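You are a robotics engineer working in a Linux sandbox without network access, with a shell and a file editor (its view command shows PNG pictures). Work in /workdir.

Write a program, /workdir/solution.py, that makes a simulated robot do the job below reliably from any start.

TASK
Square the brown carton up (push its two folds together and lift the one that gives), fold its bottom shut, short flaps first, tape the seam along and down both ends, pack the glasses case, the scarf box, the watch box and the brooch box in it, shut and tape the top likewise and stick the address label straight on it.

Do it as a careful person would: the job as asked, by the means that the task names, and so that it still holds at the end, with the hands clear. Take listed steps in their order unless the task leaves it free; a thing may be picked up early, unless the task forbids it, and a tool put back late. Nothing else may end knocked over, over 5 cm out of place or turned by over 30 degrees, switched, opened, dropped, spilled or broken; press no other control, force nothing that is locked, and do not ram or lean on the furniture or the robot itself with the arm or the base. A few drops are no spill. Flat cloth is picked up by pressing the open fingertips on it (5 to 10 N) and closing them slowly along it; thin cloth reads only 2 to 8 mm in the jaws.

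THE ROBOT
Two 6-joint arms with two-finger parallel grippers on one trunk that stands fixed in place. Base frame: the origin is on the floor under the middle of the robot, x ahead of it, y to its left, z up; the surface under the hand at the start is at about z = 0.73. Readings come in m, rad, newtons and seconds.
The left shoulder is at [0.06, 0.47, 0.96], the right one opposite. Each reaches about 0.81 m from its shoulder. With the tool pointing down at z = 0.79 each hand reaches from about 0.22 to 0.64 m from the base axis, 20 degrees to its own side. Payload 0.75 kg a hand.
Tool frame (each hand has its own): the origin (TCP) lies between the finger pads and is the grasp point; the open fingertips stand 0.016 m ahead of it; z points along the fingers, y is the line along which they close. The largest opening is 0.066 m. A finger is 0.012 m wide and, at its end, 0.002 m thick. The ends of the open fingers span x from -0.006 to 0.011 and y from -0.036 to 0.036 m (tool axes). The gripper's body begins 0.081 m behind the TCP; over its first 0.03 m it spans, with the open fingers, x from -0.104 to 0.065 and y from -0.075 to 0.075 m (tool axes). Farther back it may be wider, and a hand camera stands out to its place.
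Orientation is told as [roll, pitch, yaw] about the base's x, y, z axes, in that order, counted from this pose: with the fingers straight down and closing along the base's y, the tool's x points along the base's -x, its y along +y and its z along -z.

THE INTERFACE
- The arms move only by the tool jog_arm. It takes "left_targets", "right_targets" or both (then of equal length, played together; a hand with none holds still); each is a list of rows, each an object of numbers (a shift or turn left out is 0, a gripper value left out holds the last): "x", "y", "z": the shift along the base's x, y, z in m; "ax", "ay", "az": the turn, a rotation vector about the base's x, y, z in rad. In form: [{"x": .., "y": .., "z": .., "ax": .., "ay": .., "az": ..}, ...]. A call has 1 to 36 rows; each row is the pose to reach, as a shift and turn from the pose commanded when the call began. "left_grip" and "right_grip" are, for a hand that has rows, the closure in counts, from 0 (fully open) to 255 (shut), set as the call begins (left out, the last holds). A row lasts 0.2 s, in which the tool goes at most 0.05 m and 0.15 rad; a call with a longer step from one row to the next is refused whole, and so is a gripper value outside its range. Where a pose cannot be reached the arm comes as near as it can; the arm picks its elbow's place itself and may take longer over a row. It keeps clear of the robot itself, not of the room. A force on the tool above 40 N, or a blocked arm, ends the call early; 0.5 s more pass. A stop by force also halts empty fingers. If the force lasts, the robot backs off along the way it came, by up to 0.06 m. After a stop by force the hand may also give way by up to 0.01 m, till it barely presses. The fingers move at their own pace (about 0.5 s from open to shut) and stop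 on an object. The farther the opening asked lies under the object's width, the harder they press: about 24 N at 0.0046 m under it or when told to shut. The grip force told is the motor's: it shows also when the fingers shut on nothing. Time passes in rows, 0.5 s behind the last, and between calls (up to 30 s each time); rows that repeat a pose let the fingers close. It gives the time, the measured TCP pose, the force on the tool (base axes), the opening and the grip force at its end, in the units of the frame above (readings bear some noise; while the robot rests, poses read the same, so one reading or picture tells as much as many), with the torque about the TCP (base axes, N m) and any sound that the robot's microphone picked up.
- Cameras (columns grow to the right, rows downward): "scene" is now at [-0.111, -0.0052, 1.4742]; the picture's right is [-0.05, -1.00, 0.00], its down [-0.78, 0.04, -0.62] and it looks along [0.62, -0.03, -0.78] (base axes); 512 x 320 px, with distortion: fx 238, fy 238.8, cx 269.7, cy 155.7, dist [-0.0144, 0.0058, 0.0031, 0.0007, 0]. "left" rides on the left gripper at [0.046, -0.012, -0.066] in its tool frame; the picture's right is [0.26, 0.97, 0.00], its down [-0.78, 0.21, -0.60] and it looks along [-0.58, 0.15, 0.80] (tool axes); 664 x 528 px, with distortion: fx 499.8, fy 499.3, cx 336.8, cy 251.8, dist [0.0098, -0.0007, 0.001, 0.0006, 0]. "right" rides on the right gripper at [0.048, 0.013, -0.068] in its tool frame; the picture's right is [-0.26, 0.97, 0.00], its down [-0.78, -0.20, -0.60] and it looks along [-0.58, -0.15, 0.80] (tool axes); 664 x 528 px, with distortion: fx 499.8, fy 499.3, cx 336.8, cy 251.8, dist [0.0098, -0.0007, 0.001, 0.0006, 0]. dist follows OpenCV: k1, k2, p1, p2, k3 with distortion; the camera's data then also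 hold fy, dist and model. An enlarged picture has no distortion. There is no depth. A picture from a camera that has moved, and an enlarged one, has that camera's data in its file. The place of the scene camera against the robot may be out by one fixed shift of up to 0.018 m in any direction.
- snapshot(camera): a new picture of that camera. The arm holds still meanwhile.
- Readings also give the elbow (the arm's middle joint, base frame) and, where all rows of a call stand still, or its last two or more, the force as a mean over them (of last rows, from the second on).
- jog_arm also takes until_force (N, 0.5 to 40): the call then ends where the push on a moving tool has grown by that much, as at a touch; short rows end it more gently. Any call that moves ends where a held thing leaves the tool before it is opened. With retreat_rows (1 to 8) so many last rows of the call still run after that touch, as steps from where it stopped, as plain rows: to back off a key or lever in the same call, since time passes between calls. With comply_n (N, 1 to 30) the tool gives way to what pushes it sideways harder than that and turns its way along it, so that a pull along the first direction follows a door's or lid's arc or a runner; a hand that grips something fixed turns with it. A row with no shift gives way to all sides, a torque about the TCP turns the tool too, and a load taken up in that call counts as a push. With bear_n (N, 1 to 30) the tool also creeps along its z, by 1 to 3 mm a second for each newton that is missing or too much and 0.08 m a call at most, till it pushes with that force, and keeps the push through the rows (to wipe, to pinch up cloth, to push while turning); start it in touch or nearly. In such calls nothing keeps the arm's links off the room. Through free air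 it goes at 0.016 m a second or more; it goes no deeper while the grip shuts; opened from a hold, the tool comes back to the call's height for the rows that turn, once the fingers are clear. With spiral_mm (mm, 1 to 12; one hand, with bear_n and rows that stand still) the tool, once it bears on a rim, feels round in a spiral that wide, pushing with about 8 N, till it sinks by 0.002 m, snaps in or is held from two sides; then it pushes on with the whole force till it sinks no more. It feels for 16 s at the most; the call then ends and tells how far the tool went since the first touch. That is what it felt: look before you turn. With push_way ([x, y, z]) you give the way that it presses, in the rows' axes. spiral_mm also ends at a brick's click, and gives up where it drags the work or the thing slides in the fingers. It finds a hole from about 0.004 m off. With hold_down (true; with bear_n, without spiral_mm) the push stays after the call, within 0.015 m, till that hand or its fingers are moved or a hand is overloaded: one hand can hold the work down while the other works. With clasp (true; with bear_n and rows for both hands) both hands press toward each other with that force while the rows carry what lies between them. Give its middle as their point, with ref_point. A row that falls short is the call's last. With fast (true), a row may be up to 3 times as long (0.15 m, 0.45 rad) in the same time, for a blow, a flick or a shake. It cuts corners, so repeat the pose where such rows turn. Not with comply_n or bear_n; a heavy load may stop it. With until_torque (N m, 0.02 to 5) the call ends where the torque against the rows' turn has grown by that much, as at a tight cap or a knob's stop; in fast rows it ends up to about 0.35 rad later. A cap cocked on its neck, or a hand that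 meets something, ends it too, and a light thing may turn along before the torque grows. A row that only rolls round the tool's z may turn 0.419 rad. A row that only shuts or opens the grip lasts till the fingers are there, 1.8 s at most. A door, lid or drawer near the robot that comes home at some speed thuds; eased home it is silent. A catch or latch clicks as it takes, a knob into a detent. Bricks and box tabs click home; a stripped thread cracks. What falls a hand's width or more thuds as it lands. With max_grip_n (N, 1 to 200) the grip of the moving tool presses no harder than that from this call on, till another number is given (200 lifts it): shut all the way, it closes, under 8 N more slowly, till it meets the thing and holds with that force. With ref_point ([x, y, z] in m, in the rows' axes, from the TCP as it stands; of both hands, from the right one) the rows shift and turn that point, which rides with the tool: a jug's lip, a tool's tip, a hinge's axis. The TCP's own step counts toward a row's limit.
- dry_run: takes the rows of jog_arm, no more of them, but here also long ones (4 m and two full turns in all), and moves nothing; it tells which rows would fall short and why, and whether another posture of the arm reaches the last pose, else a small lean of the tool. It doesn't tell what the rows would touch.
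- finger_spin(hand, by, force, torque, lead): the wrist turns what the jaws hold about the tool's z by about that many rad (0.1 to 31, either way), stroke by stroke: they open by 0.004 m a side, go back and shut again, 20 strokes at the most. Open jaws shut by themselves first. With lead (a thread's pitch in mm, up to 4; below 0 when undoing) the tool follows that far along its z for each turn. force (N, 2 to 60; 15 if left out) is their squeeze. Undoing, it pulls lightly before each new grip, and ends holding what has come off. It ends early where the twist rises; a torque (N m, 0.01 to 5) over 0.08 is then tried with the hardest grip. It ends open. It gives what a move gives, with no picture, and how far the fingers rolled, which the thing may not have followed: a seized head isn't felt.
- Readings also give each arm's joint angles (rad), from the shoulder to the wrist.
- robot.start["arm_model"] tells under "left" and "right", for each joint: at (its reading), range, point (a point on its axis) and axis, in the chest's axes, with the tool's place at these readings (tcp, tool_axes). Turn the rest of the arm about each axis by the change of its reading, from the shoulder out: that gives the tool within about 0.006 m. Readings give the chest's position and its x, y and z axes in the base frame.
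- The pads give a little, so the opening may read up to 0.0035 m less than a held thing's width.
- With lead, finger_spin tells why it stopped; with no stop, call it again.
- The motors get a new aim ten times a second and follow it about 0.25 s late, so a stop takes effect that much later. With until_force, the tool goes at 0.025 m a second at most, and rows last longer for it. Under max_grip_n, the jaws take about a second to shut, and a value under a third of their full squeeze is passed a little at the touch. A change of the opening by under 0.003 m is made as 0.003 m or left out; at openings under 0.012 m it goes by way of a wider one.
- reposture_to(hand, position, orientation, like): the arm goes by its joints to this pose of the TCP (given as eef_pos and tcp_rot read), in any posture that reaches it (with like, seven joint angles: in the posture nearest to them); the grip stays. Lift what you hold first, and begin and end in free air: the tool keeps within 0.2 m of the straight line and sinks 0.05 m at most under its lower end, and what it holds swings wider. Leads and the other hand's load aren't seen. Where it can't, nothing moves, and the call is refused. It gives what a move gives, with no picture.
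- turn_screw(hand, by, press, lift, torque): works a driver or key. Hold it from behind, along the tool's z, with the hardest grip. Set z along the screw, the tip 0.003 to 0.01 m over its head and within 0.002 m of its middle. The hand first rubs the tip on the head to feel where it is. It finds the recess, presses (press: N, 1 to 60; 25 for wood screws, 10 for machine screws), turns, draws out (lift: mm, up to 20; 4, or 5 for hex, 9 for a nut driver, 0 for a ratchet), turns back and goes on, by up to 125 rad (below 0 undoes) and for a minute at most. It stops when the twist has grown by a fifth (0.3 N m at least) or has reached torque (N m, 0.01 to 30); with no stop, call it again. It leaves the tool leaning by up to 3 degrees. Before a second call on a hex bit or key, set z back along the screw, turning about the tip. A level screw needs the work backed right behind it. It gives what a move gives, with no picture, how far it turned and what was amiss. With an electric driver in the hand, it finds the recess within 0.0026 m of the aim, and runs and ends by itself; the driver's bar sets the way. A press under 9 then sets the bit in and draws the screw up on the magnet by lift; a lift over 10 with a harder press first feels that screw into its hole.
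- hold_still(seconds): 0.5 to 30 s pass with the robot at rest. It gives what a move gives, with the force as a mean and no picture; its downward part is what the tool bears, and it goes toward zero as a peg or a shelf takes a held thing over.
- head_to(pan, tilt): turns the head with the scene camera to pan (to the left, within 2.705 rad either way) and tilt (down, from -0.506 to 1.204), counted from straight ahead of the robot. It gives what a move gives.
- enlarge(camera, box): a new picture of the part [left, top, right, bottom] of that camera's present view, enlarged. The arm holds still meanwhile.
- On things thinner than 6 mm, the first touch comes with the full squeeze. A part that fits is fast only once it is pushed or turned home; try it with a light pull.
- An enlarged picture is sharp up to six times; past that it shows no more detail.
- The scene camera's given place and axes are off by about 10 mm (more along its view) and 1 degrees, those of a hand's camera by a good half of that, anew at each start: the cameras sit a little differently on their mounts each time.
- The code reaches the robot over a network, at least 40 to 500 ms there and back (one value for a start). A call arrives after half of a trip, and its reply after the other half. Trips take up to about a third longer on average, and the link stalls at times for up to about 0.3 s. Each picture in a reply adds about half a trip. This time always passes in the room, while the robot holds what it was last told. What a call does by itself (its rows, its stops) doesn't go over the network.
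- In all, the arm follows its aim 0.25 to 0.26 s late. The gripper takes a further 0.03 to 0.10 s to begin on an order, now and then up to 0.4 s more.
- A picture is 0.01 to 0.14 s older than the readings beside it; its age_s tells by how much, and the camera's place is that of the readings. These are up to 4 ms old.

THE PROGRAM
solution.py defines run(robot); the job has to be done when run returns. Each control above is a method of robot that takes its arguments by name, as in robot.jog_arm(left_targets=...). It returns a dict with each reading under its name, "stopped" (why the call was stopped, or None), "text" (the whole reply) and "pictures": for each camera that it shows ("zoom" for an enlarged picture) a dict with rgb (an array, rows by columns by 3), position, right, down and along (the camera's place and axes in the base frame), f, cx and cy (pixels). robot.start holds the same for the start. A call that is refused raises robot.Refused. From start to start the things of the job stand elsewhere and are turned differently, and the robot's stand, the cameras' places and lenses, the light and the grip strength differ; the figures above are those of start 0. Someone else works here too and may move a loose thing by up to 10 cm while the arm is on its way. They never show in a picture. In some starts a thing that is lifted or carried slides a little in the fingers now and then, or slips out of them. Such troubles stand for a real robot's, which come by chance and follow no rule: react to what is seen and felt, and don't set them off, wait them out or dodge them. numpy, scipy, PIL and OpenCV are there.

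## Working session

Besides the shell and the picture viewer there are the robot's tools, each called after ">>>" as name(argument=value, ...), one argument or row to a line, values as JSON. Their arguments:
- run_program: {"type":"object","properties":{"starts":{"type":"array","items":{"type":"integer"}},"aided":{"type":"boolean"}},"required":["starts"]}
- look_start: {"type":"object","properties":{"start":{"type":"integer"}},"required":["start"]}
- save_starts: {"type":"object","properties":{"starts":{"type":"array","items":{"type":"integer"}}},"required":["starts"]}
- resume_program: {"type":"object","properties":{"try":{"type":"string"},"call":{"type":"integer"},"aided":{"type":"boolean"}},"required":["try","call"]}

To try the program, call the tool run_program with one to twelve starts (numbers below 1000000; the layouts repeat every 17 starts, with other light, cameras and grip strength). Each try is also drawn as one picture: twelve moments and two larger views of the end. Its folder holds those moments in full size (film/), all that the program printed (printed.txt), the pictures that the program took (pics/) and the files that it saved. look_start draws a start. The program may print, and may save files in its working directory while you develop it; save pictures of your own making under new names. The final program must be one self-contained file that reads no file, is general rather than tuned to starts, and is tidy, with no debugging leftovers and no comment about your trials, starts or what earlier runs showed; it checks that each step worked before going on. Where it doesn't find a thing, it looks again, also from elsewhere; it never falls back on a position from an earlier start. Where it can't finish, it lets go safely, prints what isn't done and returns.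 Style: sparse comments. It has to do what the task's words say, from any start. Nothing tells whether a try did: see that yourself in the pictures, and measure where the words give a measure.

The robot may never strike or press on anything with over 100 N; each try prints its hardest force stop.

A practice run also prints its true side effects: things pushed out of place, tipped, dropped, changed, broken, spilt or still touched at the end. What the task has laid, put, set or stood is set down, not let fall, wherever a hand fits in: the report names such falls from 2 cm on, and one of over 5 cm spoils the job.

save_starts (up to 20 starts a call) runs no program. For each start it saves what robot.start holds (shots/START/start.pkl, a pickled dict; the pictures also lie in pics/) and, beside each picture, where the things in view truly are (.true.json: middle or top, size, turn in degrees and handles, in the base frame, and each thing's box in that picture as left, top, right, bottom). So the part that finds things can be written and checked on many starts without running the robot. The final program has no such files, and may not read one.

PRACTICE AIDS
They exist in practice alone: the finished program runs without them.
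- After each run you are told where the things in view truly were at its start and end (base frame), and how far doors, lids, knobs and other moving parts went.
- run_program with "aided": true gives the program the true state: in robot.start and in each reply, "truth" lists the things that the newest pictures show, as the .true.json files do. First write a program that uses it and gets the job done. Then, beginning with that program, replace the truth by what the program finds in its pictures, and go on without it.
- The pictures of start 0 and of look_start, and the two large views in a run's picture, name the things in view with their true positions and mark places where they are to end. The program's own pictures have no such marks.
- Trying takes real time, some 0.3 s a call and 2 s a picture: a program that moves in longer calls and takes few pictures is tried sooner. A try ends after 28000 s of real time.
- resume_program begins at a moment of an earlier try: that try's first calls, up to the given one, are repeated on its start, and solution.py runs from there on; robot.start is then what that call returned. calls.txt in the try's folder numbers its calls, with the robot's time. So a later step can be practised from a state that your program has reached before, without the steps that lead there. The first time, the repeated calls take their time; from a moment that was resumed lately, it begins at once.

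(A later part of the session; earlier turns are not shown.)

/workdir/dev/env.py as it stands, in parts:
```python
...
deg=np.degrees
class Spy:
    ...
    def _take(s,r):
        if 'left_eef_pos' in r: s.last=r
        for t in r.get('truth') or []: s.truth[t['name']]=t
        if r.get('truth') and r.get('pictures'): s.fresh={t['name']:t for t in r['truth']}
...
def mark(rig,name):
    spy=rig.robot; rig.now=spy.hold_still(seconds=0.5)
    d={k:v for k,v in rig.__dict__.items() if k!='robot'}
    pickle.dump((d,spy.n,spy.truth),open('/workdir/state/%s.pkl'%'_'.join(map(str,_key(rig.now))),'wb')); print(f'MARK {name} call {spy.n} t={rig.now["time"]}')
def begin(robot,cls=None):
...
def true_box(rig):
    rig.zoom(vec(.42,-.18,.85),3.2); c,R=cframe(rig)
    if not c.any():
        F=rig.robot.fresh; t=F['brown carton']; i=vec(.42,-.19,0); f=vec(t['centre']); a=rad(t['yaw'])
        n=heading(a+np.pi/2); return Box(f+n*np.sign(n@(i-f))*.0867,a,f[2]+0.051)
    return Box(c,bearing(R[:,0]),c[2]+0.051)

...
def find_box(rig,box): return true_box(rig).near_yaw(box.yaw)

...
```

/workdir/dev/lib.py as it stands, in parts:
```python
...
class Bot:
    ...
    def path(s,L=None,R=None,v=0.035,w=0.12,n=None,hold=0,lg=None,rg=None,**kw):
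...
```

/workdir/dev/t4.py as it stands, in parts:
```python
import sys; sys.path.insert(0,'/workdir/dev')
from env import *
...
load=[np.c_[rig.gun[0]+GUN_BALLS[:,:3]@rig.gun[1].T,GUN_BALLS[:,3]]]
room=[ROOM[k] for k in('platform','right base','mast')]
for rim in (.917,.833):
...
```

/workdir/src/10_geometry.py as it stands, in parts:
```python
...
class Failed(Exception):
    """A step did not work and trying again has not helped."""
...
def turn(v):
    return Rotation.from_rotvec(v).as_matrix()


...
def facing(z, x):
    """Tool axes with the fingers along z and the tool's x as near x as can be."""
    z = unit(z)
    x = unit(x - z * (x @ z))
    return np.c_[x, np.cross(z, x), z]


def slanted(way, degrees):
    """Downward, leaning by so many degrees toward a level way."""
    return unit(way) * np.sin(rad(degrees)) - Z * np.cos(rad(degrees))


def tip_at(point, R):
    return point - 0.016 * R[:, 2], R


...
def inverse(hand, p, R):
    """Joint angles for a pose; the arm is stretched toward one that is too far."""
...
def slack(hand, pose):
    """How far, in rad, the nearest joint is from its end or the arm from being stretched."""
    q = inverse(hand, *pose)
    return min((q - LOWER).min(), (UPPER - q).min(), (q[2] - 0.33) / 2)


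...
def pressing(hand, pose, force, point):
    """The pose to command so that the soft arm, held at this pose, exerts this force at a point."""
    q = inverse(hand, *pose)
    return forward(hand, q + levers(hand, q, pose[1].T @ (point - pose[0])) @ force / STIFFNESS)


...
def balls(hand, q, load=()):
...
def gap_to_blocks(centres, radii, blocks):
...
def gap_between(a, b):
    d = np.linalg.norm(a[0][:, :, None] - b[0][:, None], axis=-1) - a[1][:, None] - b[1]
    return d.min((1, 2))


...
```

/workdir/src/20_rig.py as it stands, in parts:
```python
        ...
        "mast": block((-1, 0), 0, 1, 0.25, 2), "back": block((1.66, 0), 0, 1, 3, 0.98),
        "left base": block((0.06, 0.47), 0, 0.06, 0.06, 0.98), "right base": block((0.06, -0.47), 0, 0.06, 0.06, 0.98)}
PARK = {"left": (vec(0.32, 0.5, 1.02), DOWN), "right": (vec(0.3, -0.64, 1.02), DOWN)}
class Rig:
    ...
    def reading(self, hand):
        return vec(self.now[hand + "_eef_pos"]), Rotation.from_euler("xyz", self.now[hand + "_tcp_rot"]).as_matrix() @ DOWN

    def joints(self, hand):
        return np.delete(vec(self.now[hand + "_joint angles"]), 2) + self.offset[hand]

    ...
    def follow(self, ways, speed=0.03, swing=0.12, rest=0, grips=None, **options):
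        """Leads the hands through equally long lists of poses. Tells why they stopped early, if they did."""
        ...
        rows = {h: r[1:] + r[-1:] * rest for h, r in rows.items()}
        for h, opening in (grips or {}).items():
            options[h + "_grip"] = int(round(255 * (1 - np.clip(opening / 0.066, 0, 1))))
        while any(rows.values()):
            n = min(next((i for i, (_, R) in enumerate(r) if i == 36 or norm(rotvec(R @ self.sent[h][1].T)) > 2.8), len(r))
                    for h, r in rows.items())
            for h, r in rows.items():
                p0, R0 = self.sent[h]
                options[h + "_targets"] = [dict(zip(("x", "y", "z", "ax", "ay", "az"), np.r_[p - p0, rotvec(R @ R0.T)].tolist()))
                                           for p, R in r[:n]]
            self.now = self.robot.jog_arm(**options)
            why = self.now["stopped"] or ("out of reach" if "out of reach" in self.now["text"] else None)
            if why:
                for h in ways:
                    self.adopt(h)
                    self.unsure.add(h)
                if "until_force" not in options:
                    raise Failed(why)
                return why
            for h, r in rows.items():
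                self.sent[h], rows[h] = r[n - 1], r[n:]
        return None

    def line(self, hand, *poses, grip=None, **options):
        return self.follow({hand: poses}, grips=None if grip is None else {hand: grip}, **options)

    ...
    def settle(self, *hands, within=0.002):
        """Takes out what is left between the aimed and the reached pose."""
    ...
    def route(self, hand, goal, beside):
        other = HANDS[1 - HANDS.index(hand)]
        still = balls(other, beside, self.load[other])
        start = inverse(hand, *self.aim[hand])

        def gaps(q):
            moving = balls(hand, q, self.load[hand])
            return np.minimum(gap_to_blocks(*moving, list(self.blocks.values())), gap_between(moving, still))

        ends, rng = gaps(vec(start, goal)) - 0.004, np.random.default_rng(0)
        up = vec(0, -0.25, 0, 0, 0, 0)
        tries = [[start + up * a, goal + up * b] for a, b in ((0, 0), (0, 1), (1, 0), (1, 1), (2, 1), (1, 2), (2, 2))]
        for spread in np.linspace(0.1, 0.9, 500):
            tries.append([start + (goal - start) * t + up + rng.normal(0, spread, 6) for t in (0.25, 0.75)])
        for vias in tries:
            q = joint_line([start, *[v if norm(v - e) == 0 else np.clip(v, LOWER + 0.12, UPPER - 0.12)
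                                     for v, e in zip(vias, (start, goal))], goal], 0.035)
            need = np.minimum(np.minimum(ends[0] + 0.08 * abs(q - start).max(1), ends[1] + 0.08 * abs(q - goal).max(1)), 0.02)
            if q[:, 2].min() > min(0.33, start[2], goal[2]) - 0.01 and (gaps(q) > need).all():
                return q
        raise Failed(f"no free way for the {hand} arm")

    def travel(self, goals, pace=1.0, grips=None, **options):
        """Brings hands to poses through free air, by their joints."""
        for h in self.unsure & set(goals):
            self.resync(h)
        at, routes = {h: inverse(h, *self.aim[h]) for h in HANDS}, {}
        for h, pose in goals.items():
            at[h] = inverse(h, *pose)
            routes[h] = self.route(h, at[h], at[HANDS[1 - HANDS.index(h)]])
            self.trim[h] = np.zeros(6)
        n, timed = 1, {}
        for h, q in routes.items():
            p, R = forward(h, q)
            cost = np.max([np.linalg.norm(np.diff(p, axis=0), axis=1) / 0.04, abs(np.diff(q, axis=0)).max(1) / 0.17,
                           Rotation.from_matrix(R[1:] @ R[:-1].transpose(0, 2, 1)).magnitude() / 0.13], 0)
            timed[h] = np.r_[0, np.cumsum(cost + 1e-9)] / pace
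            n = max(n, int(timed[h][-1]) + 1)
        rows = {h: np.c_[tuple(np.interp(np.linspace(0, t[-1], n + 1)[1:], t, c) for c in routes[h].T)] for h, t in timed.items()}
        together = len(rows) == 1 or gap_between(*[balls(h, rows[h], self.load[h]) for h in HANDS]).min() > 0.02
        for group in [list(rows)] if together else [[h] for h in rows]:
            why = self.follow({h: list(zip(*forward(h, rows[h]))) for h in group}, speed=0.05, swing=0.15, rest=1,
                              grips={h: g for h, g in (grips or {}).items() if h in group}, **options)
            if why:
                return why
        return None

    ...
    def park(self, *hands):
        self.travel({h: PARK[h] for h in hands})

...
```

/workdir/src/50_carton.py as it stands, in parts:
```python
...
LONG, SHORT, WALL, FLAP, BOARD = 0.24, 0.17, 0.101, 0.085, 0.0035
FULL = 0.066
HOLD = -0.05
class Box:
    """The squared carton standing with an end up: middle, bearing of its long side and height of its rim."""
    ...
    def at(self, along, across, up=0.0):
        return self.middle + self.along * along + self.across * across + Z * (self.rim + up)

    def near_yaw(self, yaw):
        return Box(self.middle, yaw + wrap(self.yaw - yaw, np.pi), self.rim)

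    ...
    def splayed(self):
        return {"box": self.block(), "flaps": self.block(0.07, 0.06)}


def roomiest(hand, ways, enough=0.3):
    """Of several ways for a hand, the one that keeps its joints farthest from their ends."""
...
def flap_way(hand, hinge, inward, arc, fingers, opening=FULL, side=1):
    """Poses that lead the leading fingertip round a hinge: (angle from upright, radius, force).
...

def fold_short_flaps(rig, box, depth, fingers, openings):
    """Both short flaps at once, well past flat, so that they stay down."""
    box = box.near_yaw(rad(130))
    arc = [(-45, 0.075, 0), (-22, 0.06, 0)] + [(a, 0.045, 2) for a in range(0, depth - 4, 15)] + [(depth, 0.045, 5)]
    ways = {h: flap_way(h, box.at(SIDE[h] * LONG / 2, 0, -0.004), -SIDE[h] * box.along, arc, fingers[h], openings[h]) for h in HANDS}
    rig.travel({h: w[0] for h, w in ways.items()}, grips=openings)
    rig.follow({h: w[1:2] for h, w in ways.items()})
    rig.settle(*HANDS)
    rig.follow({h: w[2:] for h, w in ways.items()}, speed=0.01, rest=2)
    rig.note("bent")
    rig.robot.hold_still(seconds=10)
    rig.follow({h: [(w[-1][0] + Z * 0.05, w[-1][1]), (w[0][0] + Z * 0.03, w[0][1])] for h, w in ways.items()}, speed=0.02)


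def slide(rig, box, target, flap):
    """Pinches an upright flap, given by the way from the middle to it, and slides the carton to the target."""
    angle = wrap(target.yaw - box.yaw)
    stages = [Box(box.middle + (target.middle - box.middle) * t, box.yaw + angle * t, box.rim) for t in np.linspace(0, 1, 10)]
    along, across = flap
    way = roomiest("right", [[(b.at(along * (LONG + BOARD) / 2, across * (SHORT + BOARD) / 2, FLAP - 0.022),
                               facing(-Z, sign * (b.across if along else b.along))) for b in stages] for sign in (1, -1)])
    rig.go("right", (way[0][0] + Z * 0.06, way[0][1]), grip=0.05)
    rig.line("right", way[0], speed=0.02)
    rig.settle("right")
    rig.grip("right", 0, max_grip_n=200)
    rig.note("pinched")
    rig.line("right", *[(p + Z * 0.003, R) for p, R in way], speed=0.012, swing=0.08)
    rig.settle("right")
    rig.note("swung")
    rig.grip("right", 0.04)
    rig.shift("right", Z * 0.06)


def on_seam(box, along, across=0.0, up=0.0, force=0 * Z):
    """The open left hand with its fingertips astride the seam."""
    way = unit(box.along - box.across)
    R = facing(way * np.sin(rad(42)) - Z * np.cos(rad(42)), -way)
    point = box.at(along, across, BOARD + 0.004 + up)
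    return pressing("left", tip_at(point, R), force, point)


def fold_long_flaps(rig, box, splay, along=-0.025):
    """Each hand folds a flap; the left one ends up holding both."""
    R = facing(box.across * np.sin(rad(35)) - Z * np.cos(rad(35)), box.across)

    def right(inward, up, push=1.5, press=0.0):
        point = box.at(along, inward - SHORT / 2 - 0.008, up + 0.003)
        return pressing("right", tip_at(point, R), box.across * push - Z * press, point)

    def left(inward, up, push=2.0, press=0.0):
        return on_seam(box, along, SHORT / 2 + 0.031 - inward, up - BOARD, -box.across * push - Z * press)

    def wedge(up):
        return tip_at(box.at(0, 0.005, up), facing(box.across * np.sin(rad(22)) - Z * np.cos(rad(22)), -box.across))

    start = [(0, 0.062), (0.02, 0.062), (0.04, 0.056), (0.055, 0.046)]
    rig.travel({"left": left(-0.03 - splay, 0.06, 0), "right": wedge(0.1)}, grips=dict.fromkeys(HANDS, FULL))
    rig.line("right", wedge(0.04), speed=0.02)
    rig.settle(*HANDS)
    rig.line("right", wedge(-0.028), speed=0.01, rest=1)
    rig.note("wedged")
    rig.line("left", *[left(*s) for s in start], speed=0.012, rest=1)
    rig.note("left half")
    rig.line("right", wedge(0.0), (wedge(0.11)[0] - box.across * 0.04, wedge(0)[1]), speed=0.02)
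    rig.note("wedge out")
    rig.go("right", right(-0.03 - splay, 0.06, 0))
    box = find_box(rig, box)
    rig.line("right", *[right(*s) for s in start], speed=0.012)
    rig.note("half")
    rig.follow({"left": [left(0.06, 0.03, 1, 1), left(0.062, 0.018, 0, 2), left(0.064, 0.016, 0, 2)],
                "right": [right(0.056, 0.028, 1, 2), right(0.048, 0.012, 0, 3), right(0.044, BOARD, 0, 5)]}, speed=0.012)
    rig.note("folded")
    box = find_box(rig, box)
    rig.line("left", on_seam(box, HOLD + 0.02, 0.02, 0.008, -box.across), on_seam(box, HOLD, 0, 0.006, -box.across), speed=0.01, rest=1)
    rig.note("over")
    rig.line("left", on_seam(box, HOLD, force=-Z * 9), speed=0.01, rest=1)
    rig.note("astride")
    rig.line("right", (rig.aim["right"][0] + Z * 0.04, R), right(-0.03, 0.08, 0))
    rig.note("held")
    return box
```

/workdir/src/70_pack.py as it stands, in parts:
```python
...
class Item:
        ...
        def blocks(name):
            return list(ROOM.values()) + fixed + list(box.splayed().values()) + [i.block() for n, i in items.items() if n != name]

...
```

```bash
cd /workdir && python3 - <<'E'
s=open('src/50_carton.py').read()
old=s[s.index('def fold_short_flaps'):s.index('    rig.follow({h: w[1:2] for h, w in ways.items()})')]
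new='''def fold_short_flap(rig, box, end, depth):
    """One short flap of the packed carton, with the shut right hand."""
    hinge, inward = box.at(end * LONG / 2, 0, -0.004), -end * box.along
    arc = [(-16, 0.125, 0), (-22, 0.072, 0), (0, 0.066, 1), (25, 0.06, 1.5), (50, 0.052, 2)]
    arc += [(a, 0.045, 2) for a in range(70, depth - 4, 15)] + [(depth, 0.045, 5)]
    points = [(hinge + turn(np.cross(Z, inward) * rad(a)) @ vec(Z * r - inward * BOARD), turn(np.cross(Z, inward) * rad(a)) @ inward * f)
              for a, r, f in arc]
    way = roomiest("right", [[pressing("right", tip_at(p - R @ X * 0.0025 - inward * 0.008 * np.sign(Z @ f + 1) * (1 if p[2] > box.rim else -1), R), f, p) for p, f in points]
                             for R in (facing(-Z, sign * inward) for sign in (1, -1))])
    rig.go("right", way[0], grip=0)
    rig.line("right", way[1], speed=0.02)
    rig.settle("right")
    rig.line("right", *way[2:], speed=0.01, rest=2)
    rig.note("bent")
    rig.robot.hold_still(seconds=10)
    rig.line("right", (way[-1][0] + Z * 0.04 - inward * 0.02, way[-1][1]), (way[-1][0] + Z * 0.14 - inward * 0.02, way[-1][1]), speed=0.02)


def fold_short_flaps(rig, box, depth=140):
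    """Both short flaps at once, well past flat, so that they stay down."""
    box = box.near_yaw(rad(90))
    arc = [(-35, 0.06, 0), (-15, 0.05, 0)] + [(a, 0.045, 2) for a in range(0, depth - 4, 15)] + [(depth, 0.045, 5)]
    ways = {h: flap_way(h, box.at(SIDE[h] * LONG / 2, 0, -0.004), -SIDE[h] * box.along, arc, slanted(-SIDE[h] * box.along, 40)) for h in HANDS}
    rig.travel({h: w[0] for h, w in ways.items()}, grips=dict.fromkeys(HANDS, FULL))
'''
s=s.replace(old,new)
s=s.replace("tip_at(p - R @ X * 0.0025 - inward * 0.008 * np.sign(Z @ f + 1) * (1 if p[2] > box.rim else -1), R)","tip_at(p - R @ X * 0.0025 - inward * 0.008 * np.clip((p[2] - box.rim) / 0.02, -1, 1), R)")
open('src/50_carton.py','w').write(s)
E
cat > dev/step.py <<'E'
from env import *
def run(robot):
    rig=begin(robot); rig.verbose=1
    rig.park('right')
    box=true_box(rig).near_yaw(0)
    slide(rig,box,Box((.40,-.18),rad(-16),box.rim),(-1,0))
    box=find_box(rig,box); print(box.middle,deg(box.yaw)); rig.blocks.update(box.splayed())
    for end in (1,-1):
        fold_short_flap(rig,box,end,124)
        box=find_box(rig,box); print(box.middle,deg(box.yaw))
    rig.note('shorts')
    mark(rig,'top shorts')
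    box=find_box(rig,box); rig.blocks.update(box.splayed())
    box=fold_long_flaps(rig,box,.06)
    mark(rig,'top held')
E
```

```text
(no output)
```

>>> resume_program(
  try="053_start1",
  call=360,
  aided=true,
)

```text
start 1: the program ran to its end; ended at 922 s after 53 calls; force stops 0; side effects: carton back top is still touched; carton right top is still touched; carton front top is still touched; picture: runs/055_start1/film.png
truly, at the start (base frame, m): brown carton middle [0.437, -0.145, 0.732], turned -90.0 degrees; glasses case middle [0.403, 0.105, 0.748], turned -89.0 degrees; brown carton inside top [0.392, -0.145, 0.818], turned -90.0 degrees; scarf box middle [0.487, 0.105, 0.745], turned -92.0 degrees; watch box middle [0.303, 0.233, 0.75], turned -132.0 degrees; brooch box middle [0.282, 0.145, 0.744], turned -100.0 degrees; address label middle [0.6, 0.115, 0.805], turned -90.0 degrees; brown carton back bottom flap middle [0.343, -0.315, 0.742], turned to 0.0 degrees (shut 90.0, open 0.0); brown carton back wall middle [0.437, -0.315, 0.742], turned to 178.0 degrees (shut 90.0, open 0.0); brown carton front bottom flap middle [0.343, -0.145, 0.732], turned to 0.0 degrees (shut 90.0, open 0.0); brown carton left bottom flap middle [0.347, -0.11, 0.739], turned to 0.0 degrees (shut 90.0, open 0.0); brown carton left wall middle [0.437, -0.11, 0.739], turned to 2.0 degrees (shut 90.0, open 0.0); brown carton back top flap middle [0.531, -0.315, 0.742], turned to 0.0 degrees (shut 90.0, open 0.0); brown carton front top flap middle [0.531, -0.145, 0.732], turned to 0.0 degrees (shut 90.0, open 0.0); brown carton left top flap middle [0.527, -0.11, 0.739], turned to 0.0 degrees (shut 90.0, open 0.0); red tape gun middle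 [0.451, -0.566, 0.759], turned 10.0 degrees
truly, at the end (base frame, m): brown carton middle [0.44, -0.39, 0.782], turned -168.0 degrees; glasses case middle [0.385, -0.273, 0.755], turned -168.0 degrees; brown carton inside top [0.421, -0.305, 0.738], turned -168.0 degrees; scarf box middle [0.39, -0.353, 0.752], turned -169.0 degrees; watch box middle [0.509, -0.328, 0.757], turned 14.0 degrees; brooch box middle [0.5, -0.256, 0.751], turned -168.0 degrees; address label middle [0.6, 0.115, 0.805], turned -90.0 degrees; brown carton back top flap middle [0.407, -0.211, 0.875], turned to -11.6 degrees (shut 90.0, open 0.0); brown carton right top flap middle [0.31, -0.33, 0.872], turned to 6.8 degrees (shut 90.0, open 0.0); brown carton back wall middle [0.409, -0.219, 0.782], turned to 87.9 degrees (shut 90.0, open 0.0); brown carton front top flap middle [0.447, -0.423, 0.86], turned to -50.7 degrees (shut 90.0, open 0.0); brown carton right wall middle [0.305, -0.331, 0.782], turned to 92.1 degrees (shut 90.0, open 0.0); brown carton right bottom flap middle [0.348, -0.323, 0.735], turned to 89.7 degrees (shut 90.0, open 0.0); brown carton front bottom flap middle [0.43, -0.348, 0.732], turned to 90.0 degrees (shut 90.0, open 0.0); brown carton back bottom flap middle [0.418, -0.261, 0.732], turned to 90.0 degrees (shut 90.0, open 0.0); brown carton left top flap middle [0.54, -0.279, 0.872], turned to 3.7 degrees (shut 90.0, open 0.0)
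truly, parts that move: brown carton back bottom flap turns from 90 (shut) to 0 (open) degrees: 0 at the start, 0 to 90.2 on the way, 90 at the end; brown carton back wall turns from 90 (shut) to 0 (open) degrees: 178 at the start, 87.9 to 178 on the way, 87.9 at the end; brown carton front bottom flap turns from 90 (shut) to 0 (open) degrees: 0 at the start, 0 to 90.1 on the way, 90 at the end; brown carton left bottom flap turns from 90 (shut) to 0 (open) degrees: 0 at the start, 0 to 89.9 on the way, 89.7 at the end; brown carton left wall turns from 90 (shut) to 0 (open) degrees: 2 at the start, 2 to 92.1 on the way, 92.1 at the end; brown carton back top flap turns from 90 (shut) to 0 (open) degrees: 0 at the start, -39 to 0 on the way, -11.6 at the end; brown carton front top flap turns from 90 (shut) to 0 (open) degrees: 0 at the start, -50.7 to 0 on the way, -50.7 at the end; brown carton left top flap turns from 90 (shut) to 0 (open) degrees: 0 at the start, -1.3 to 7.5 on the way, 3.7 at the end
3  0.782] long=[ 0.97 -0.23 -0.  ] up=[0. 0. 1.] wall 92 B 90 90 90 90 T 7 ? -47 -39
[378] l p=[0.317 0.501 1.021] e=[-3 1 1] er=[ 0 -0 0] F=[ 0 -0 1] w=0.0626
[378] r p=[ 0.482 -0.203 0.827] e=[4 0 8] er=[ 1 -1 0] F=[-5 -3 7] w=0.0
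[ 0.344 -0.162  0.   ] -13.572371718854091
bent: c=[ 0.41  -0.178  0.782] long=[ 0.98 -0.21  0.  ] up=[-0. -0.  1.] wall 92 B 90 90 90 90 T ? 9 -47 -39
[387] l p=[0.317 0.501 1.021] e=[-3 1 1] er=[ 0 -0 0] F=[ 0 -0 0] w=0.0626
[387] r p=[ 0.271 -0.142 0.824] e=[6 3 6] er=[ 1 -1 -0] F=[ 1 -1 15] w=0.0
[ 0.41  -0.178  0.   ] -12.253053376300826
shorts: c=[ 0.41  -0.178  0.782] long=[ 0.98 -0.21 -0.  ] up=[ 0. -0.  1.] wall 92 B ? 90 90 90 T ? 4 -47 -39
[391] l p=[0.317 0.501 1.021] e=[-3 1 1] er=[ 0 -0 0] F=[ 0 -1 0] w=0.0626
[391] r p=[ 0.245 -0.141 0.956] e=[-0 -1 -3] er=[-0 0 0] F=[ 0 -0 -2] w=0.0
MARK top shorts call 392 t=883.0
wedged: c=[ 0.411 -0.177  0.782] long=[ 0.98 -0.2  -0.  ] up=[0. 0. 1.] wall 92 B 90 90 90 90 T 4 ? -47 -39
[399] l p=[0.425 0.037 0.909] e=[ 1 -1 -1] er=[-0 0 -0] F=[-3 2 1] w=0.0658
[399] r p=[ 0.409 -0.177 0.821] e=[-1 2 1] er=[0 0 1] F=[0 1 2] w=0.066
left half: c=[ 0.42  -0.258  0.782] long=[ 1.   -0.06 -0.  ] up=[ 0. -0.  1.] wall 92 B 90 90 90 90 T ? 4 ? -20
[401] l p=[ 0.399 -0.11  0.921] e=[14 1 24] er=[-3 -1 2] F=[-4 10 15] w=0.0654
[401] r p=[ 0.413 -0.183 0.82 ] e=[ 3 -4 -0] er=[-0 -0 0] F=[ 1 -1 2] w=0.0659
wedge out: c=[ 0.42  -0.258  0.782] long=[ 1.   -0.06  0.  ] up=[-0.  0.  1.] wall 92 B ? 90 ? 90 T 4 4 -47 -20
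[403] l p=[ 0.399 -0.11  0.922] e=[14 0 25] er=[-3 -1 2] F=[-3 10 13] w=0.0654
[403] r p=[ 0.401 -0.218 0.96 ] e=[-0 -0 2] er=[-0 -0 1] F=[-1 0 -3] w=0.066
half: c=[ 0.42  -0.258  0.782] long=[ 1.   -0.06 -0.  ] up=[0. 0. 1.] wall 92 B ? 90 90 90 T 4 4 -47 -19
[408] l p=[ 0.399 -0.111 0.922] e=[15 0 25] er=[-3 -1 2] F=[-2 8 13] w=0.0653
[408] r p=[ 0.389 -0.299 0.897] e=[0 0 0] er=[-0 0 0] F=[-3 -1 0] w=0.066
folded: c=[ 0.424 -0.305  0.782] long=[ 0.98  0.2  -0.  ] up=[0. 0. 1.] wall 92 B ? 90 90 90 T 4 7 -50 -14
[410] l p=[ 0.383 -0.184 0.86 ] e=[-1 -0 4] er=[-0 -0 -0] F=[-4 10 1] w=0.0658
[410] r p=[ 0.394 -0.313 0.862] e=[ 8 4 15] er=[ 2 0 -3] F=[ 3 1 27] w=0.066
over: c=[ 0.424 -0.305  0.782] long=[ 0.98  0.2  -0.  ] up=[0. 0. 1.] wall 92 B ? 90 90 90 T 4 7 -51 -12
[413] l p=[ 0.331 -0.187 0.853] e=[-0 2 2] er=[-0 -0 0] F=[ 1 -2 2] w=0.0656
[413] r p=[ 0.394 -0.313 0.862] e=[ 8 4 14] er=[ 2 1 -4] F=[ 2 -2 29] w=0.066
FAILED the left hand cannot reach [ 0.33 -0.18  0.82]
```

```bash
cd /workdir && python3 - <<'E'
s=open('src/50_carton.py').read()
a=s.index('def fold_short_flap(rig'); b=s.index('def slide(')
s=s[:a]+'''def fold_short_flaps(rig, box, packed):
    """Both short flaps at once, so that the carton stays put, and well past flat, so that they stay down."""
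    box = box.near_yaw(rad(130))
    depth, aside, opening = (124, 0.03, 0) if packed else (140, 0, FULL)
    arc = [(-35, 0.075, 0), (-15, 0.055, 0)] + [(a, 0.045, 2) for a in range(0, depth - 4, 15)] + [(depth, 0.045, 5)]
    fingers = {h: slanted(-SIDE[h] * box.along, 40) for h in HANDS}
    if packed:
        fingers = {"left": slanted(box.across, 32), "right": slanted(box.along, 8)}
        arc[0] = (-18, 0.11, 0)
    ways = {h: flap_way(h, box.at(SIDE[h] * LONG / 2, aside, -0.004), -SIDE[h] * box.along, arc, fingers[h], opening) for h in HANDS}
    rig.travel({h: w[0] for h, w in ways.items()}, grips=dict.fromkeys(HANDS, opening))
    rig.follow({h: w[1:2] for h, w in ways.items()})
    rig.settle(*HANDS)
    rig.follow({h: w[2:] for h, w in ways.items()}, speed=0.01, rest=2)
    rig.note("bent")
    rig.robot.hold_still(seconds=10)
    rig.follow({h: [(w[-1][0] + Z * 0.05, w[-1][1]), (w[0][0] + Z * 0.03, w[0][1])] for h, w in ways.items()}, speed=0.02)


'''+s[b:]
a=s.index('def fold_long_flaps(')
s=s[:a]+'''def fold_long_flaps(rig, box, splay, along=-0.025):
    """The right hand keeps the short flaps down and the carton in place while the left folds its flap; then it folds the other.

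    The left hand ends up holding both."""
    R = facing(slanted(box.across, 35), box.across)

    def on_flap(angle, radius):
        return radius * np.sin(rad(angle)) - BOARD * np.cos(rad(angle)), radius * np.cos(rad(angle)) + BOARD * np.sin(rad(angle))

    def right(inward, up, push=1.5, press=0.0):
        point = box.at(along, inward - SHORT / 2 - 0.008, up + 0.003)
        return pressing("right", tip_at(point, R), box.across * push - Z * press, point)

    def left(inward, up, push=2.0, press=0.0):
        return on_seam(box, along, SHORT / 2 + 0.031 - inward, up - BOARD, -box.across * push - Z * press)

    def wedge(back, up, push=0.0):
        point = box.at(0, SHORT / 2 - 0.004 - back, up)
        return pressing("right", tip_at(point, facing(slanted(box.across, 56), -box.across)), box.across * push, point)

    rig.travel({"left": left(-0.03 - splay, 0.055, 0), "right": wedge(0.06, 0.11)}, grips=dict.fromkeys(HANDS, FULL))
    rig.line("right", wedge(0.025, 0.04), speed=0.02)
    rig.settle(*HANDS)
    rig.line("right", wedge(0.015, -0.018), wedge(0, -0.018), speed=0.01, rest=1)
    rig.note("wedged")
    angles = [a for a in (-45, -30, -15, 0, 15, 30, 42) if on_flap(a, 0.072)[0] > -0.03 - splay]
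    rig.follow({"left": [left(*on_flap(a, 0.072)) for a in angles], "right": [wedge(0, -0.018, 2 * (a > angles[0])) for a in angles]},
               speed=0.012, rest=1)
    rig.note("left half")
    rig.follow({"left": [left(*on_flap(a, 0.07), 1, 1) for a in (50, 58, 65)],
                "right": [wedge(0.02, -0.01), wedge(0.045, 0.005), wedge(0.08, 0.03)]}, speed=0.012)
    rig.note("wedge out")
    rig.follow({"left": [left(*on_flap(a, 0.065), 0, f) for a, f in ((75, 2), (85, 4), (90, 8))],
                "right": [wedge(0.11, 0.06), wedge(0.14, 0.09), wedge(0.17, 0.12)]}, speed=0.012)
    rig.note("left flat")
    rig.go("right", right(-0.03 - splay, 0.055, 0))
    box = find_box(rig, box)
    rig.line("right", *[right(*on_flap(a, 0.068)) for a in angles], speed=0.012)
    rig.note("half")
    rig.line("right", right(0.056, 0.028, 1, 2), right(0.048, 0.012, 0, 3), right(0.044, BOARD, 0, 5), speed=0.012)
    rig.note("folded")
    box = find_box(rig, box)
    rig.line("left", left(0.064, 0.016, 0, 2), on_seam(box, HOLD + 0.02, 0.02, 0.008, -box.across), on_seam(box, HOLD, 0, 0.006, -box.across), speed=0.01, rest=1)
    rig.note("over")
    rig.line("left", on_seam(box, HOLD, force=-Z * 9), speed=0.01, rest=1)
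    rig.note("astride")
    rig.line("right", (rig.aim["right"][0] + Z * 0.04, R), right(-0.03, 0.08, 0))
    rig.note("held")
    return box
'''
open('src/50_carton.py','w').write(s)
E
cat > dev/step.py <<'E'
from env import *
def run(robot):
    rig=begin(robot); rig.verbose=1
    rig.park('right')
    box=true_box(rig).near_yaw(0)
    slide(rig,box,Box((.40,-.18),rad(-16),box.rim),(-1,0))
    box=find_box(rig,box); print(box.middle,deg(box.yaw)); rig.blocks.update(box.splayed())
    fold_short_flaps(rig,box,True)
    rig.note('shorts')
    mark(rig,'top shorts')
    box=find_box(rig,box); rig.blocks.update(box.splayed())
    box=fold_long_flaps(rig,box,.06)
    mark(rig,'top held')
E
```

```text
(no output)
```

>>> resume_program(
  try="053_start1",
  call=360,
  aided=true,
)

```text
start 1: the program ran to its end; ended at 826 s after 14 calls; force stops 0; side effects: none; picture: runs/056_start1/film.png
truly, at the start (base frame, m): brown carton middle [0.437, -0.145, 0.732], turned -90.0 degrees; glasses case middle [0.403, 0.105, 0.748], turned -89.0 degrees; brown carton inside top [0.392, -0.145, 0.818], turned -90.0 degrees; scarf box middle [0.487, 0.105, 0.745], turned -92.0 degrees; watch box middle [0.303, 0.233, 0.75], turned -132.0 degrees; brooch box middle [0.282, 0.145, 0.744], turned -100.0 degrees; address label middle [0.6, 0.115, 0.805], turned -90.0 degrees; brown carton back bottom flap middle [0.343, -0.315, 0.742], turned to 0.0 degrees (shut 90.0, open 0.0); brown carton back wall middle [0.437, -0.315, 0.742], turned to 178.0 degrees (shut 90.0, open 0.0); brown carton front bottom flap middle [0.343, -0.145, 0.732], turned to 0.0 degrees (shut 90.0, open 0.0); brown carton left bottom flap middle [0.347, -0.11, 0.739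], turned to 0.0 degrees (shut 90.0, open 0.0); brown carton left wall middle [0.437, -0.11, 0.739], turned to 2.0 degrees (shut 90.0, open 0.0); brown carton back top flap middle [0.531, -0.315, 0.742], turned to 0.0 degrees (shut 90.0, open 0.0); brown carton front top flap middle [0.531, -0.145, 0.732], turned to 0.0 degrees (shut 90.0, open 0.0); brown carton left top flap middle [0.527, -0.11, 0.739], turned to 0.0 degrees (shut 90.0, open 0.0); red tape gun middle [0.451, -0.566, 0.759], turned 10.0 degrees
truly, at the end (base frame, m): brown carton middle [0.379, -0.259, 0.782], turned 166.0 degrees; glasses case middle [0.381, -0.131, 0.755], turned 166.0 degrees; brown carton inside top [0.4, -0.175, 0.738], turned 166.0 degrees; scarf box middle [0.351, -0.205, 0.752], turned 165.0 degrees; watch box middle [0.469, -0.234, 0.757], turned -12.0 degrees; brooch box middle [0.492, -0.166, 0.751], turned 166.0 degrees; address label middle [0.6, 0.115, 0.805], turned -90.0 degrees; brown carton right top flap middle [0.283, -0.147, 0.872], turned to -1.2 degrees (shut 90.0, open 0.0); brown carton right wall middle [0.284, -0.147, 0.782], turned to 92.1 degrees (shut 90.0, open 0.0); brown carton front top flap middle [0.372, -0.29, 0.862], turned to -47.1 degrees (shut 90.0, open 0.0); brown carton back top flap middle [0.433, -0.066, 0.867], turned to -38.8 degrees (shut 90.0, open 0.0); brown carton right bottom flap middle [0.326, -0.159, 0.736], turned to 89.9 degrees (shut 90.0, open 0.0); brown carton back wall middle [0.426, -0.092, 0.782], turned to 87.9 degrees (shut 90.0, open 0.0); brown carton left top flap middle [0.522, -0.205, 0.872], turned to -1.2 degrees (shut 90.0, open 0.0); brown carton front bottom flap middle [0.389, -0.217, 0.732], turned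 to 90.1 degrees (shut 90.0, open 0.0); brown carton back bottom flap middle [0.416, -0.134, 0.732], turned to 90.2 degrees (shut 90.0, open 0.0)
truly, parts that move: brown carton back bottom flap turns from 90 (shut) to 0 (open) degrees: 0 at the start, 0 to 90.2 on the way, 90.2 at the end; brown carton back wall turns from 90 (shut) to 0 (open) degrees: 178 at the start, 87.9 to 178 on the way, 87.9 at the end; brown carton front bottom flap turns from 90 (shut) to 0 (open) degrees: 0 at the start, 0 to 90.1 on the way, 90.1 at the end; brown carton left bottom flap turns from 90 (shut) to 0 (open) degrees: 0 at the start, 0 to 0 on the way, 0 at the end; brown carton left wall turns from 90 (shut) to 0 (open) degrees: 2 at the start, 2 to 92.1 on the way, 92.1 at the end; brown carton back top flap turns from 90 (shut) to 0 (open) degrees: 0 at the start, -39 to 0 on the way, -38.8 at the end; brown carton front top flap turns from 90 (shut) to 0 (open) degrees: 0 at the start, -47.2 to 0 on the way, -47.1 at the end; brown carton left top flap turns from 90 (shut) to 0 (open) degrees: 0 at the start, -1.3 to 0 on the way, -1.2 at the end
resumed, mismatch 0.3
pinched: c=[ 0.433 -0.19   0.782] long=[ 0.99 -0.16 -0.  ] up=[0. 0. 1.] wall 92 B ? 90 90 90 T -1 -1 -47 -39
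[368] l p=[0.317 0.501 1.021] e=[-3 1 1] er=[ 0 -0 0] F=[-1 -0 -1] w=0.0626
[368] r p=[ 0.31 -0.171 0.895] e=[-0 -1 -1] er=[-0 0 -1] F=[1 2 5] w=0.0025
swung: c=[ 0.403 -0.177  0.784] long=[ 0.97 -0.25 -0.02] up=[ 0.01 -0.01  1.  ] wall 92 B ? 90 90 90 T -1 -1 -47 -39
[371] l p=[0.317 0.501 1.021] e=[-3 1 1] er=[ 0 -0 0] F=[ 0 0 -1] w=0.0626
[371] r p=[ 0.283 -0.147 0.899] e=[ 0 -1 -0] er=[-0 0 -0] F=[-2 -3 -4] w=0.0024
[ 0.402 -0.176  0.   ] -14.616236364929843
FAILED no free way for the left arm
```

```bash
cd /workdir && python3 - <<'E'
s=open('src/20_rig.py').read()
old=s[s.index("        at, routes = {h: inverse(h, *self.aim[h]) for h in HANDS}, {}"):s.index("        n, timed = 1, {}")]
new='''        for order in (list(goals), list(goals)[::-1])[:len(goals)]:
            at, routes = {h: inverse(h, *self.aim[h]) for h in HANDS}, {}
            for h in order:
                at[h] = inverse(h, *goals[h])
                routes[h] = self.route(h, at[h], at[HANDS[1 - HANDS.index(h)]])
                self.trim[h] = np.zeros(6)
            if all(q is not None for q in routes.values()):
                break
        else:
            raise Failed("no free way for the " + " and ".join(goals) + " arm")
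'''
s=s.replace(old,new)
s=s.replace('''        raise Failed(f"no free way for the {hand} arm")''','''        return None''')
s=s.replace('''        up = vec(0, -0.25, 0, 0, 0, 0)''','''        if gap_between(balls(hand, goal, self.load[hand]), still)[0] < -0.01:
            return None
        up = vec(0, -0.25, 0, 0, 0, 0)''')
open('src/20_rig.py','w').write(s)
s=open('dev/step.py').read()
s=s.replace("""    rig.park('right')
    box=true_box(rig).near_yaw(0)
    slide(rig,box,Box((.40,-.18),rad(-16),box.rim),(-1,0))
    box=find_box(rig,box);""","""    rig.park('right')
    box=true_box(rig).near_yaw(0); rig.verbose=0
    slide(rig,box,Box((.40,-.18),rad(-16),box.rim),(-1,0)); rig.verbose=1
    box=find_box(rig,box);""")
open('dev/step.py','w').write(s)
E
```

```text
(no output)
```

>>> resume_program(
  try="053_start1",
  call=360,
  aided=true,
)

```text
start 1: the program ran to its end; ended at 837 s after 19 calls; force stops 0; side effects: carton right top is still touched; picture: runs/057_start1/film.png
truly, at the start (base frame, m): brown carton middle [0.437, -0.145, 0.732], turned -90.0 degrees; glasses case middle [0.403, 0.105, 0.748], turned -89.0 degrees; brown carton inside top [0.392, -0.145, 0.818], turned -90.0 degrees; scarf box middle [0.487, 0.105, 0.745], turned -92.0 degrees; watch box middle [0.303, 0.233, 0.75], turned -132.0 degrees; brooch box middle [0.282, 0.145, 0.744], turned -100.0 degrees; address label middle [0.6, 0.115, 0.805], turned -90.0 degrees; brown carton back bottom flap middle [0.343, -0.315, 0.742], turned to 0.0 degrees (shut 90.0, open 0.0); brown carton back wall middle [0.437, -0.315, 0.742], turned to 178.0 degrees (shut 90.0, open 0.0); brown carton front bottom flap middle [0.343, -0.145, 0.732],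 turned to 0.0 degrees (shut 90.0, open 0.0); brown carton left bottom flap middle [0.347, -0.11, 0.739], turned to 0.0 degrees (shut 90.0, open 0.0); brown carton left wall middle [0.437, -0.11, 0.739], turned to 2.0 degrees (shut 90.0, open 0.0); brown carton back top flap middle [0.531, -0.315, 0.742], turned to 0.0 degrees (shut 90.0, open 0.0); brown carton front top flap middle [0.531, -0.145, 0.732], turned to 0.0 degrees (shut 90.0, open 0.0); brown carton left top flap middle [0.527, -0.11, 0.739], turned to 0.0 degrees (shut 90.0, open 0.0); red tape gun middle [0.451, -0.566, 0.759], turned 10.0 degrees
truly, at the end (base frame, m): brown carton middle [0.38, -0.259, 0.782], turned 167.0 degrees; glasses case middle [0.381, -0.131, 0.755], turned 166.0 degrees; scarf box middle [0.351, -0.204, 0.752], turned 166.0 degrees; watch box middle [0.47, -0.233, 0.757], turned -12.0 degrees; brooch box middle [0.492, -0.164, 0.751], turned 166.0 degrees; address label middle [0.6, 0.115, 0.805], turned -90.0 degrees; brown carton right top flap middle [0.288, -0.149, 0.872], turned to 5.2 degrees (shut 90.0, open 0.0); brown carton left top flap middle [0.522, -0.203, 0.872], turned to -1.2 degrees (shut 90.0, open 0.0); brown carton right wall middle [0.284, -0.147, 0.782], turned to 92.1 degrees (shut 90.0, open 0.0); brown carton left wall middle [0.522, -0.203, 0.782], turned to 92.1 degrees (shut 90.0, open 0.0); brown carton front top flap middle [0.373, -0.29, 0.862], turned to -47.1 degrees (shut 90.0, open 0.0); brown carton right bottom flap middle [0.326, -0.159, 0.736], turned to 89.9 degrees (shut 90.0, open 0.0); brown carton left bottom flap middle [0.48, -0.191, 0.736], turned to 89.9 degrees (shut 90.0, open 0.0); brown carton back top flap middle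 [0.432, -0.065, 0.867], turned to -38.9 degrees (shut 90.0, open 0.0); brown carton back wall middle [0.426, -0.091, 0.782], turned to 87.9 degrees (shut 90.0, open 0.0); brown carton front bottom flap middle [0.39, -0.217, 0.732], turned to 90.1 degrees (shut 90.0, open 0.0)
truly, parts that move: brown carton back bottom flap turns from 90 (shut) to 0 (open) degrees: 0 at the start, 0 to 90.2 on the way, 90.2 at the end; brown carton back wall turns from 90 (shut) to 0 (open) degrees: 178 at the start, 87.9 to 178 on the way, 87.9 at the end; brown carton front bottom flap turns from 90 (shut) to 0 (open) degrees: 0 at the start, 0 to 90.1 on the way, 90.1 at the end; brown carton left bottom flap turns from 90 (shut) to 0 (open) degrees: 0 at the start, 0 to 89.9 on the way, 89.9 at the end; brown carton left wall turns from 90 (shut) to 0 (open) degrees: 2 at the start, 2 to 92.1 on the way, 92.1 at the end; brown carton back top flap turns from 90 (shut) to 0 (open) degrees: 0 at the start, -39 to 0 on the way, -38.9 at the end; brown carton front top flap turns from 90 (shut) to 0 (open) degrees: 0 at the start, -47.2 to 0 on the way, -47.1 at the end; brown carton left top flap turns from 90 (shut) to 0 (open) degrees: 0 at the start, -1.3 to 0 on the way, -1.2 at the end
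resumed, mismatch 0.3
pinched: c=[ 0.433 -0.19   0.782] long=[ 0.99 -0.16 -0.  ] up=[0. 0. 1.] wall 92 B ? 90 90 90 T -1 -1 -47 -39
swung: c=[ 0.404 -0.176  0.784] long=[ 0.97 -0.24 -0.02] up=[ 0.02 -0.    1.  ] wall 92 B ? 90 90 90 T -1 -1 -47 -39
[ 0.403 -0.176  0.   ] -14.107436409146441
FAILED the left hand cannot reach [ 0.29 -0.17  0.81]
```

```bash
cd /workdir && cat > dev/dry.py <<'E'
"""offline kinematic stand-in for the robot: checks reach, routes and clearance"""
import sys; sys.path.insert(0,'/workdir/dev')
from env import *
import env
class Fake:
    class Refused(Exception): pass
    def __init__(s,k=1):
        s.start=pickle.load(open(f'/workdir/shots/{k}/start.pkl','rb')); s.r=dict(s.start); s.t=0; s.n=0; s.reset(); s.fresh=s.truth={}
        s.cmd={h:(vec(s.r[h+'_eef_pos']),Rotation.from_euler('xyz',s.r[h+'_tcp_rot']).as_matrix()@DOWN) for h in HANDS}
        for h in HANDS: s.put(h,s.cmd[h])
    def reset(s): s.low={h:9 for h in HANDS}; s.gap=9; s.room=9
    def put(s,h,pose):
        s.cmd[h]=pose; q=inverse(h,*pose); s.r[h+'_eef_pos']=pose[0]; s.r[h+'_tcp_rot']=Rotation.from_matrix(pose[1]@DOWN).as_euler('xyz'); s.r[h+'_joint angles']=np.insert(q,2,0)
    def reply(s): s.n+=1; return dict(s.r,stopped=None,text='',time=s.t)
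    def jog_arm(s,**o):
        base=dict(s.cmd); n=max(len(o.get(h+'_targets',[])) for h in HANDS)
        for i in range(n):
            for h in HANDS:
                if h+'_targets' in o:
                    r=o[h+'_targets'][i]; s.put(h,(base[h][0]+vec(r['x'],r['y'],r['z']),turn(vec(r['ax'],r['ay'],r['az']))@base[h][1])); s.low[h]=min(s.low[h],slack(h,s.cmd[h]))
            B=[balls(h,inverse(h,*s.cmd[h]),s.rig.load[h]) for h in HANDS]
            s.gap=min(s.gap,gap_between(*B)[0]); s.room=min(s.room,*[gap_to_blocks(*b,[ROOM[k] for k in('platform','mast','left base','right base')])[0] for b in B])
        s.t+=0.2*n+0.8; return s.reply()
    def hold_still(s,seconds): s.t+=seconds; return s.reply()
    def reposture_to(s,**o): return s.reply()
def dry(k=1):
    f=Fake(k); rig=Rig(f); f.rig=rig
    def note(tag,**k):
        print(f'  {tag}: slack l {f.low["left"]:.2f} r {f.low["right"]:.2f} gap {f.gap*1000:.0f} room {f.room*1000:.0f} t={f.t:.0f}'); f.reset()
    rig.note=note; rig.settle=lambda *a,**k:None; env.find_box=lambda rig,box:box
    rig.allowance=lambda h,q:0
    return rig
E
sed -i 's/fingers = {"left": slanted(box.across, 32), "right": slanted(box.along, 8)}/fingers = {"left": slanted(box.across - 0.5 * box.along, 38), "right": slanted(box.along, 8)}/' src/50_carton.py
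cat > dev/t5.py <<'E'
from dry import *
for pose in ((.40,-.18,-16),(.40,-.16,-16),(.40,-.17,-22)):
    print(pose); rig=dry(); rig.park(*HANDS); box=Box(pose[:2],rad(pose[2]),.833); rig.blocks.update(box.splayed())
    try: fold_short_flaps(rig,box,True); fold_long_flaps(rig,box,.06)
    except Failed as e: print(e)
E
cd dev && python3 t5.py
```

```text
(0.4, -0.18, -16)
  bent: slack l 0.18 r 0.19 gap 57 room 39 t=16
  wedged: slack l 0.21 r 0.11 gap 91 room 46 t=36
  left half: slack l 0.20 r 0.48 gap 15 room 138 t=40
  wedge out: slack l 0.34 r 0.50 gap 12 room 139 t=43
  left flat: slack l 0.30 r 0.58 gap 34 room 116 t=46
  half: slack l 9.00 r 0.46 gap 81 room 108 t=57
  folded: slack l 9.00 r 0.35 gap 64 room 116 t=59
  over: slack l 0.31 r 9.00 gap 24 room 98 t=62
  astride: slack l 0.29 r 9.00 gap 25 room 80 t=64
  held: slack l 9.00 r 0.39 gap 37 room 80 t=66
(0.4, -0.16, -16)
  bent: slack l 0.27 r 0.13 gap 57 room 40 t=16
  wedged: slack l 0.20 r 0.02 gap 91 room 47 t=36
  left half: slack l 0.18 r 0.45 gap 15 room 138 t=40
  wedge out: slack l 0.28 r 0.46 gap 13 room 139 t=43
  left flat: slack l 0.25 r 0.54 gap 34 room 116 t=46
  half: slack l 9.00 r 0.43 gap 80 room 111 t=57
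  folded: slack l 9.00 r 0.33 gap 64 room 116 t=59
  over: slack l 0.25 r 9.00 gap 24 room 98 t=62
  astride: slack l 0.30 r 9.00 gap 25 room 80 t=64
  held: slack l 9.00 r 0.36 gap 37 room 80 t=66
(0.4, -0.17, -22)
  bent: slack l 0.25 r 0.25 gap 57 room 50 t=15
  wedged: slack l 0.27 r 0.19 gap 90 room 56 t=35
  left half: slack l 0.30 r 0.41 gap 15 room 148 t=39
  wedge out: slack l 0.34 r 0.43 gap 12 room 137 t=42
  left flat: slack l 0.30 r 0.48 gap 33 room 126 t=45
  half: slack l 9.00 r 0.35 gap 80 room 91 t=56
  folded: slack l 9.00 r 0.25 gap 64 room 110 t=58
  over: slack l 0.30 r 9.00 gap 23 room 102 t=61
  astride: slack l 0.32 r 9.00 gap 25 room 86 t=63
  held: slack l 9.00 r 0.28 gap 37 room 86 t=65
```

```bash
cd /workdir && sed -i 's/Box((.40,-.18),rad(-16),box.rim)/Box((.40,-.17),rad(-22),box.rim)/' dev/step.py
```

```text
(no output)
```

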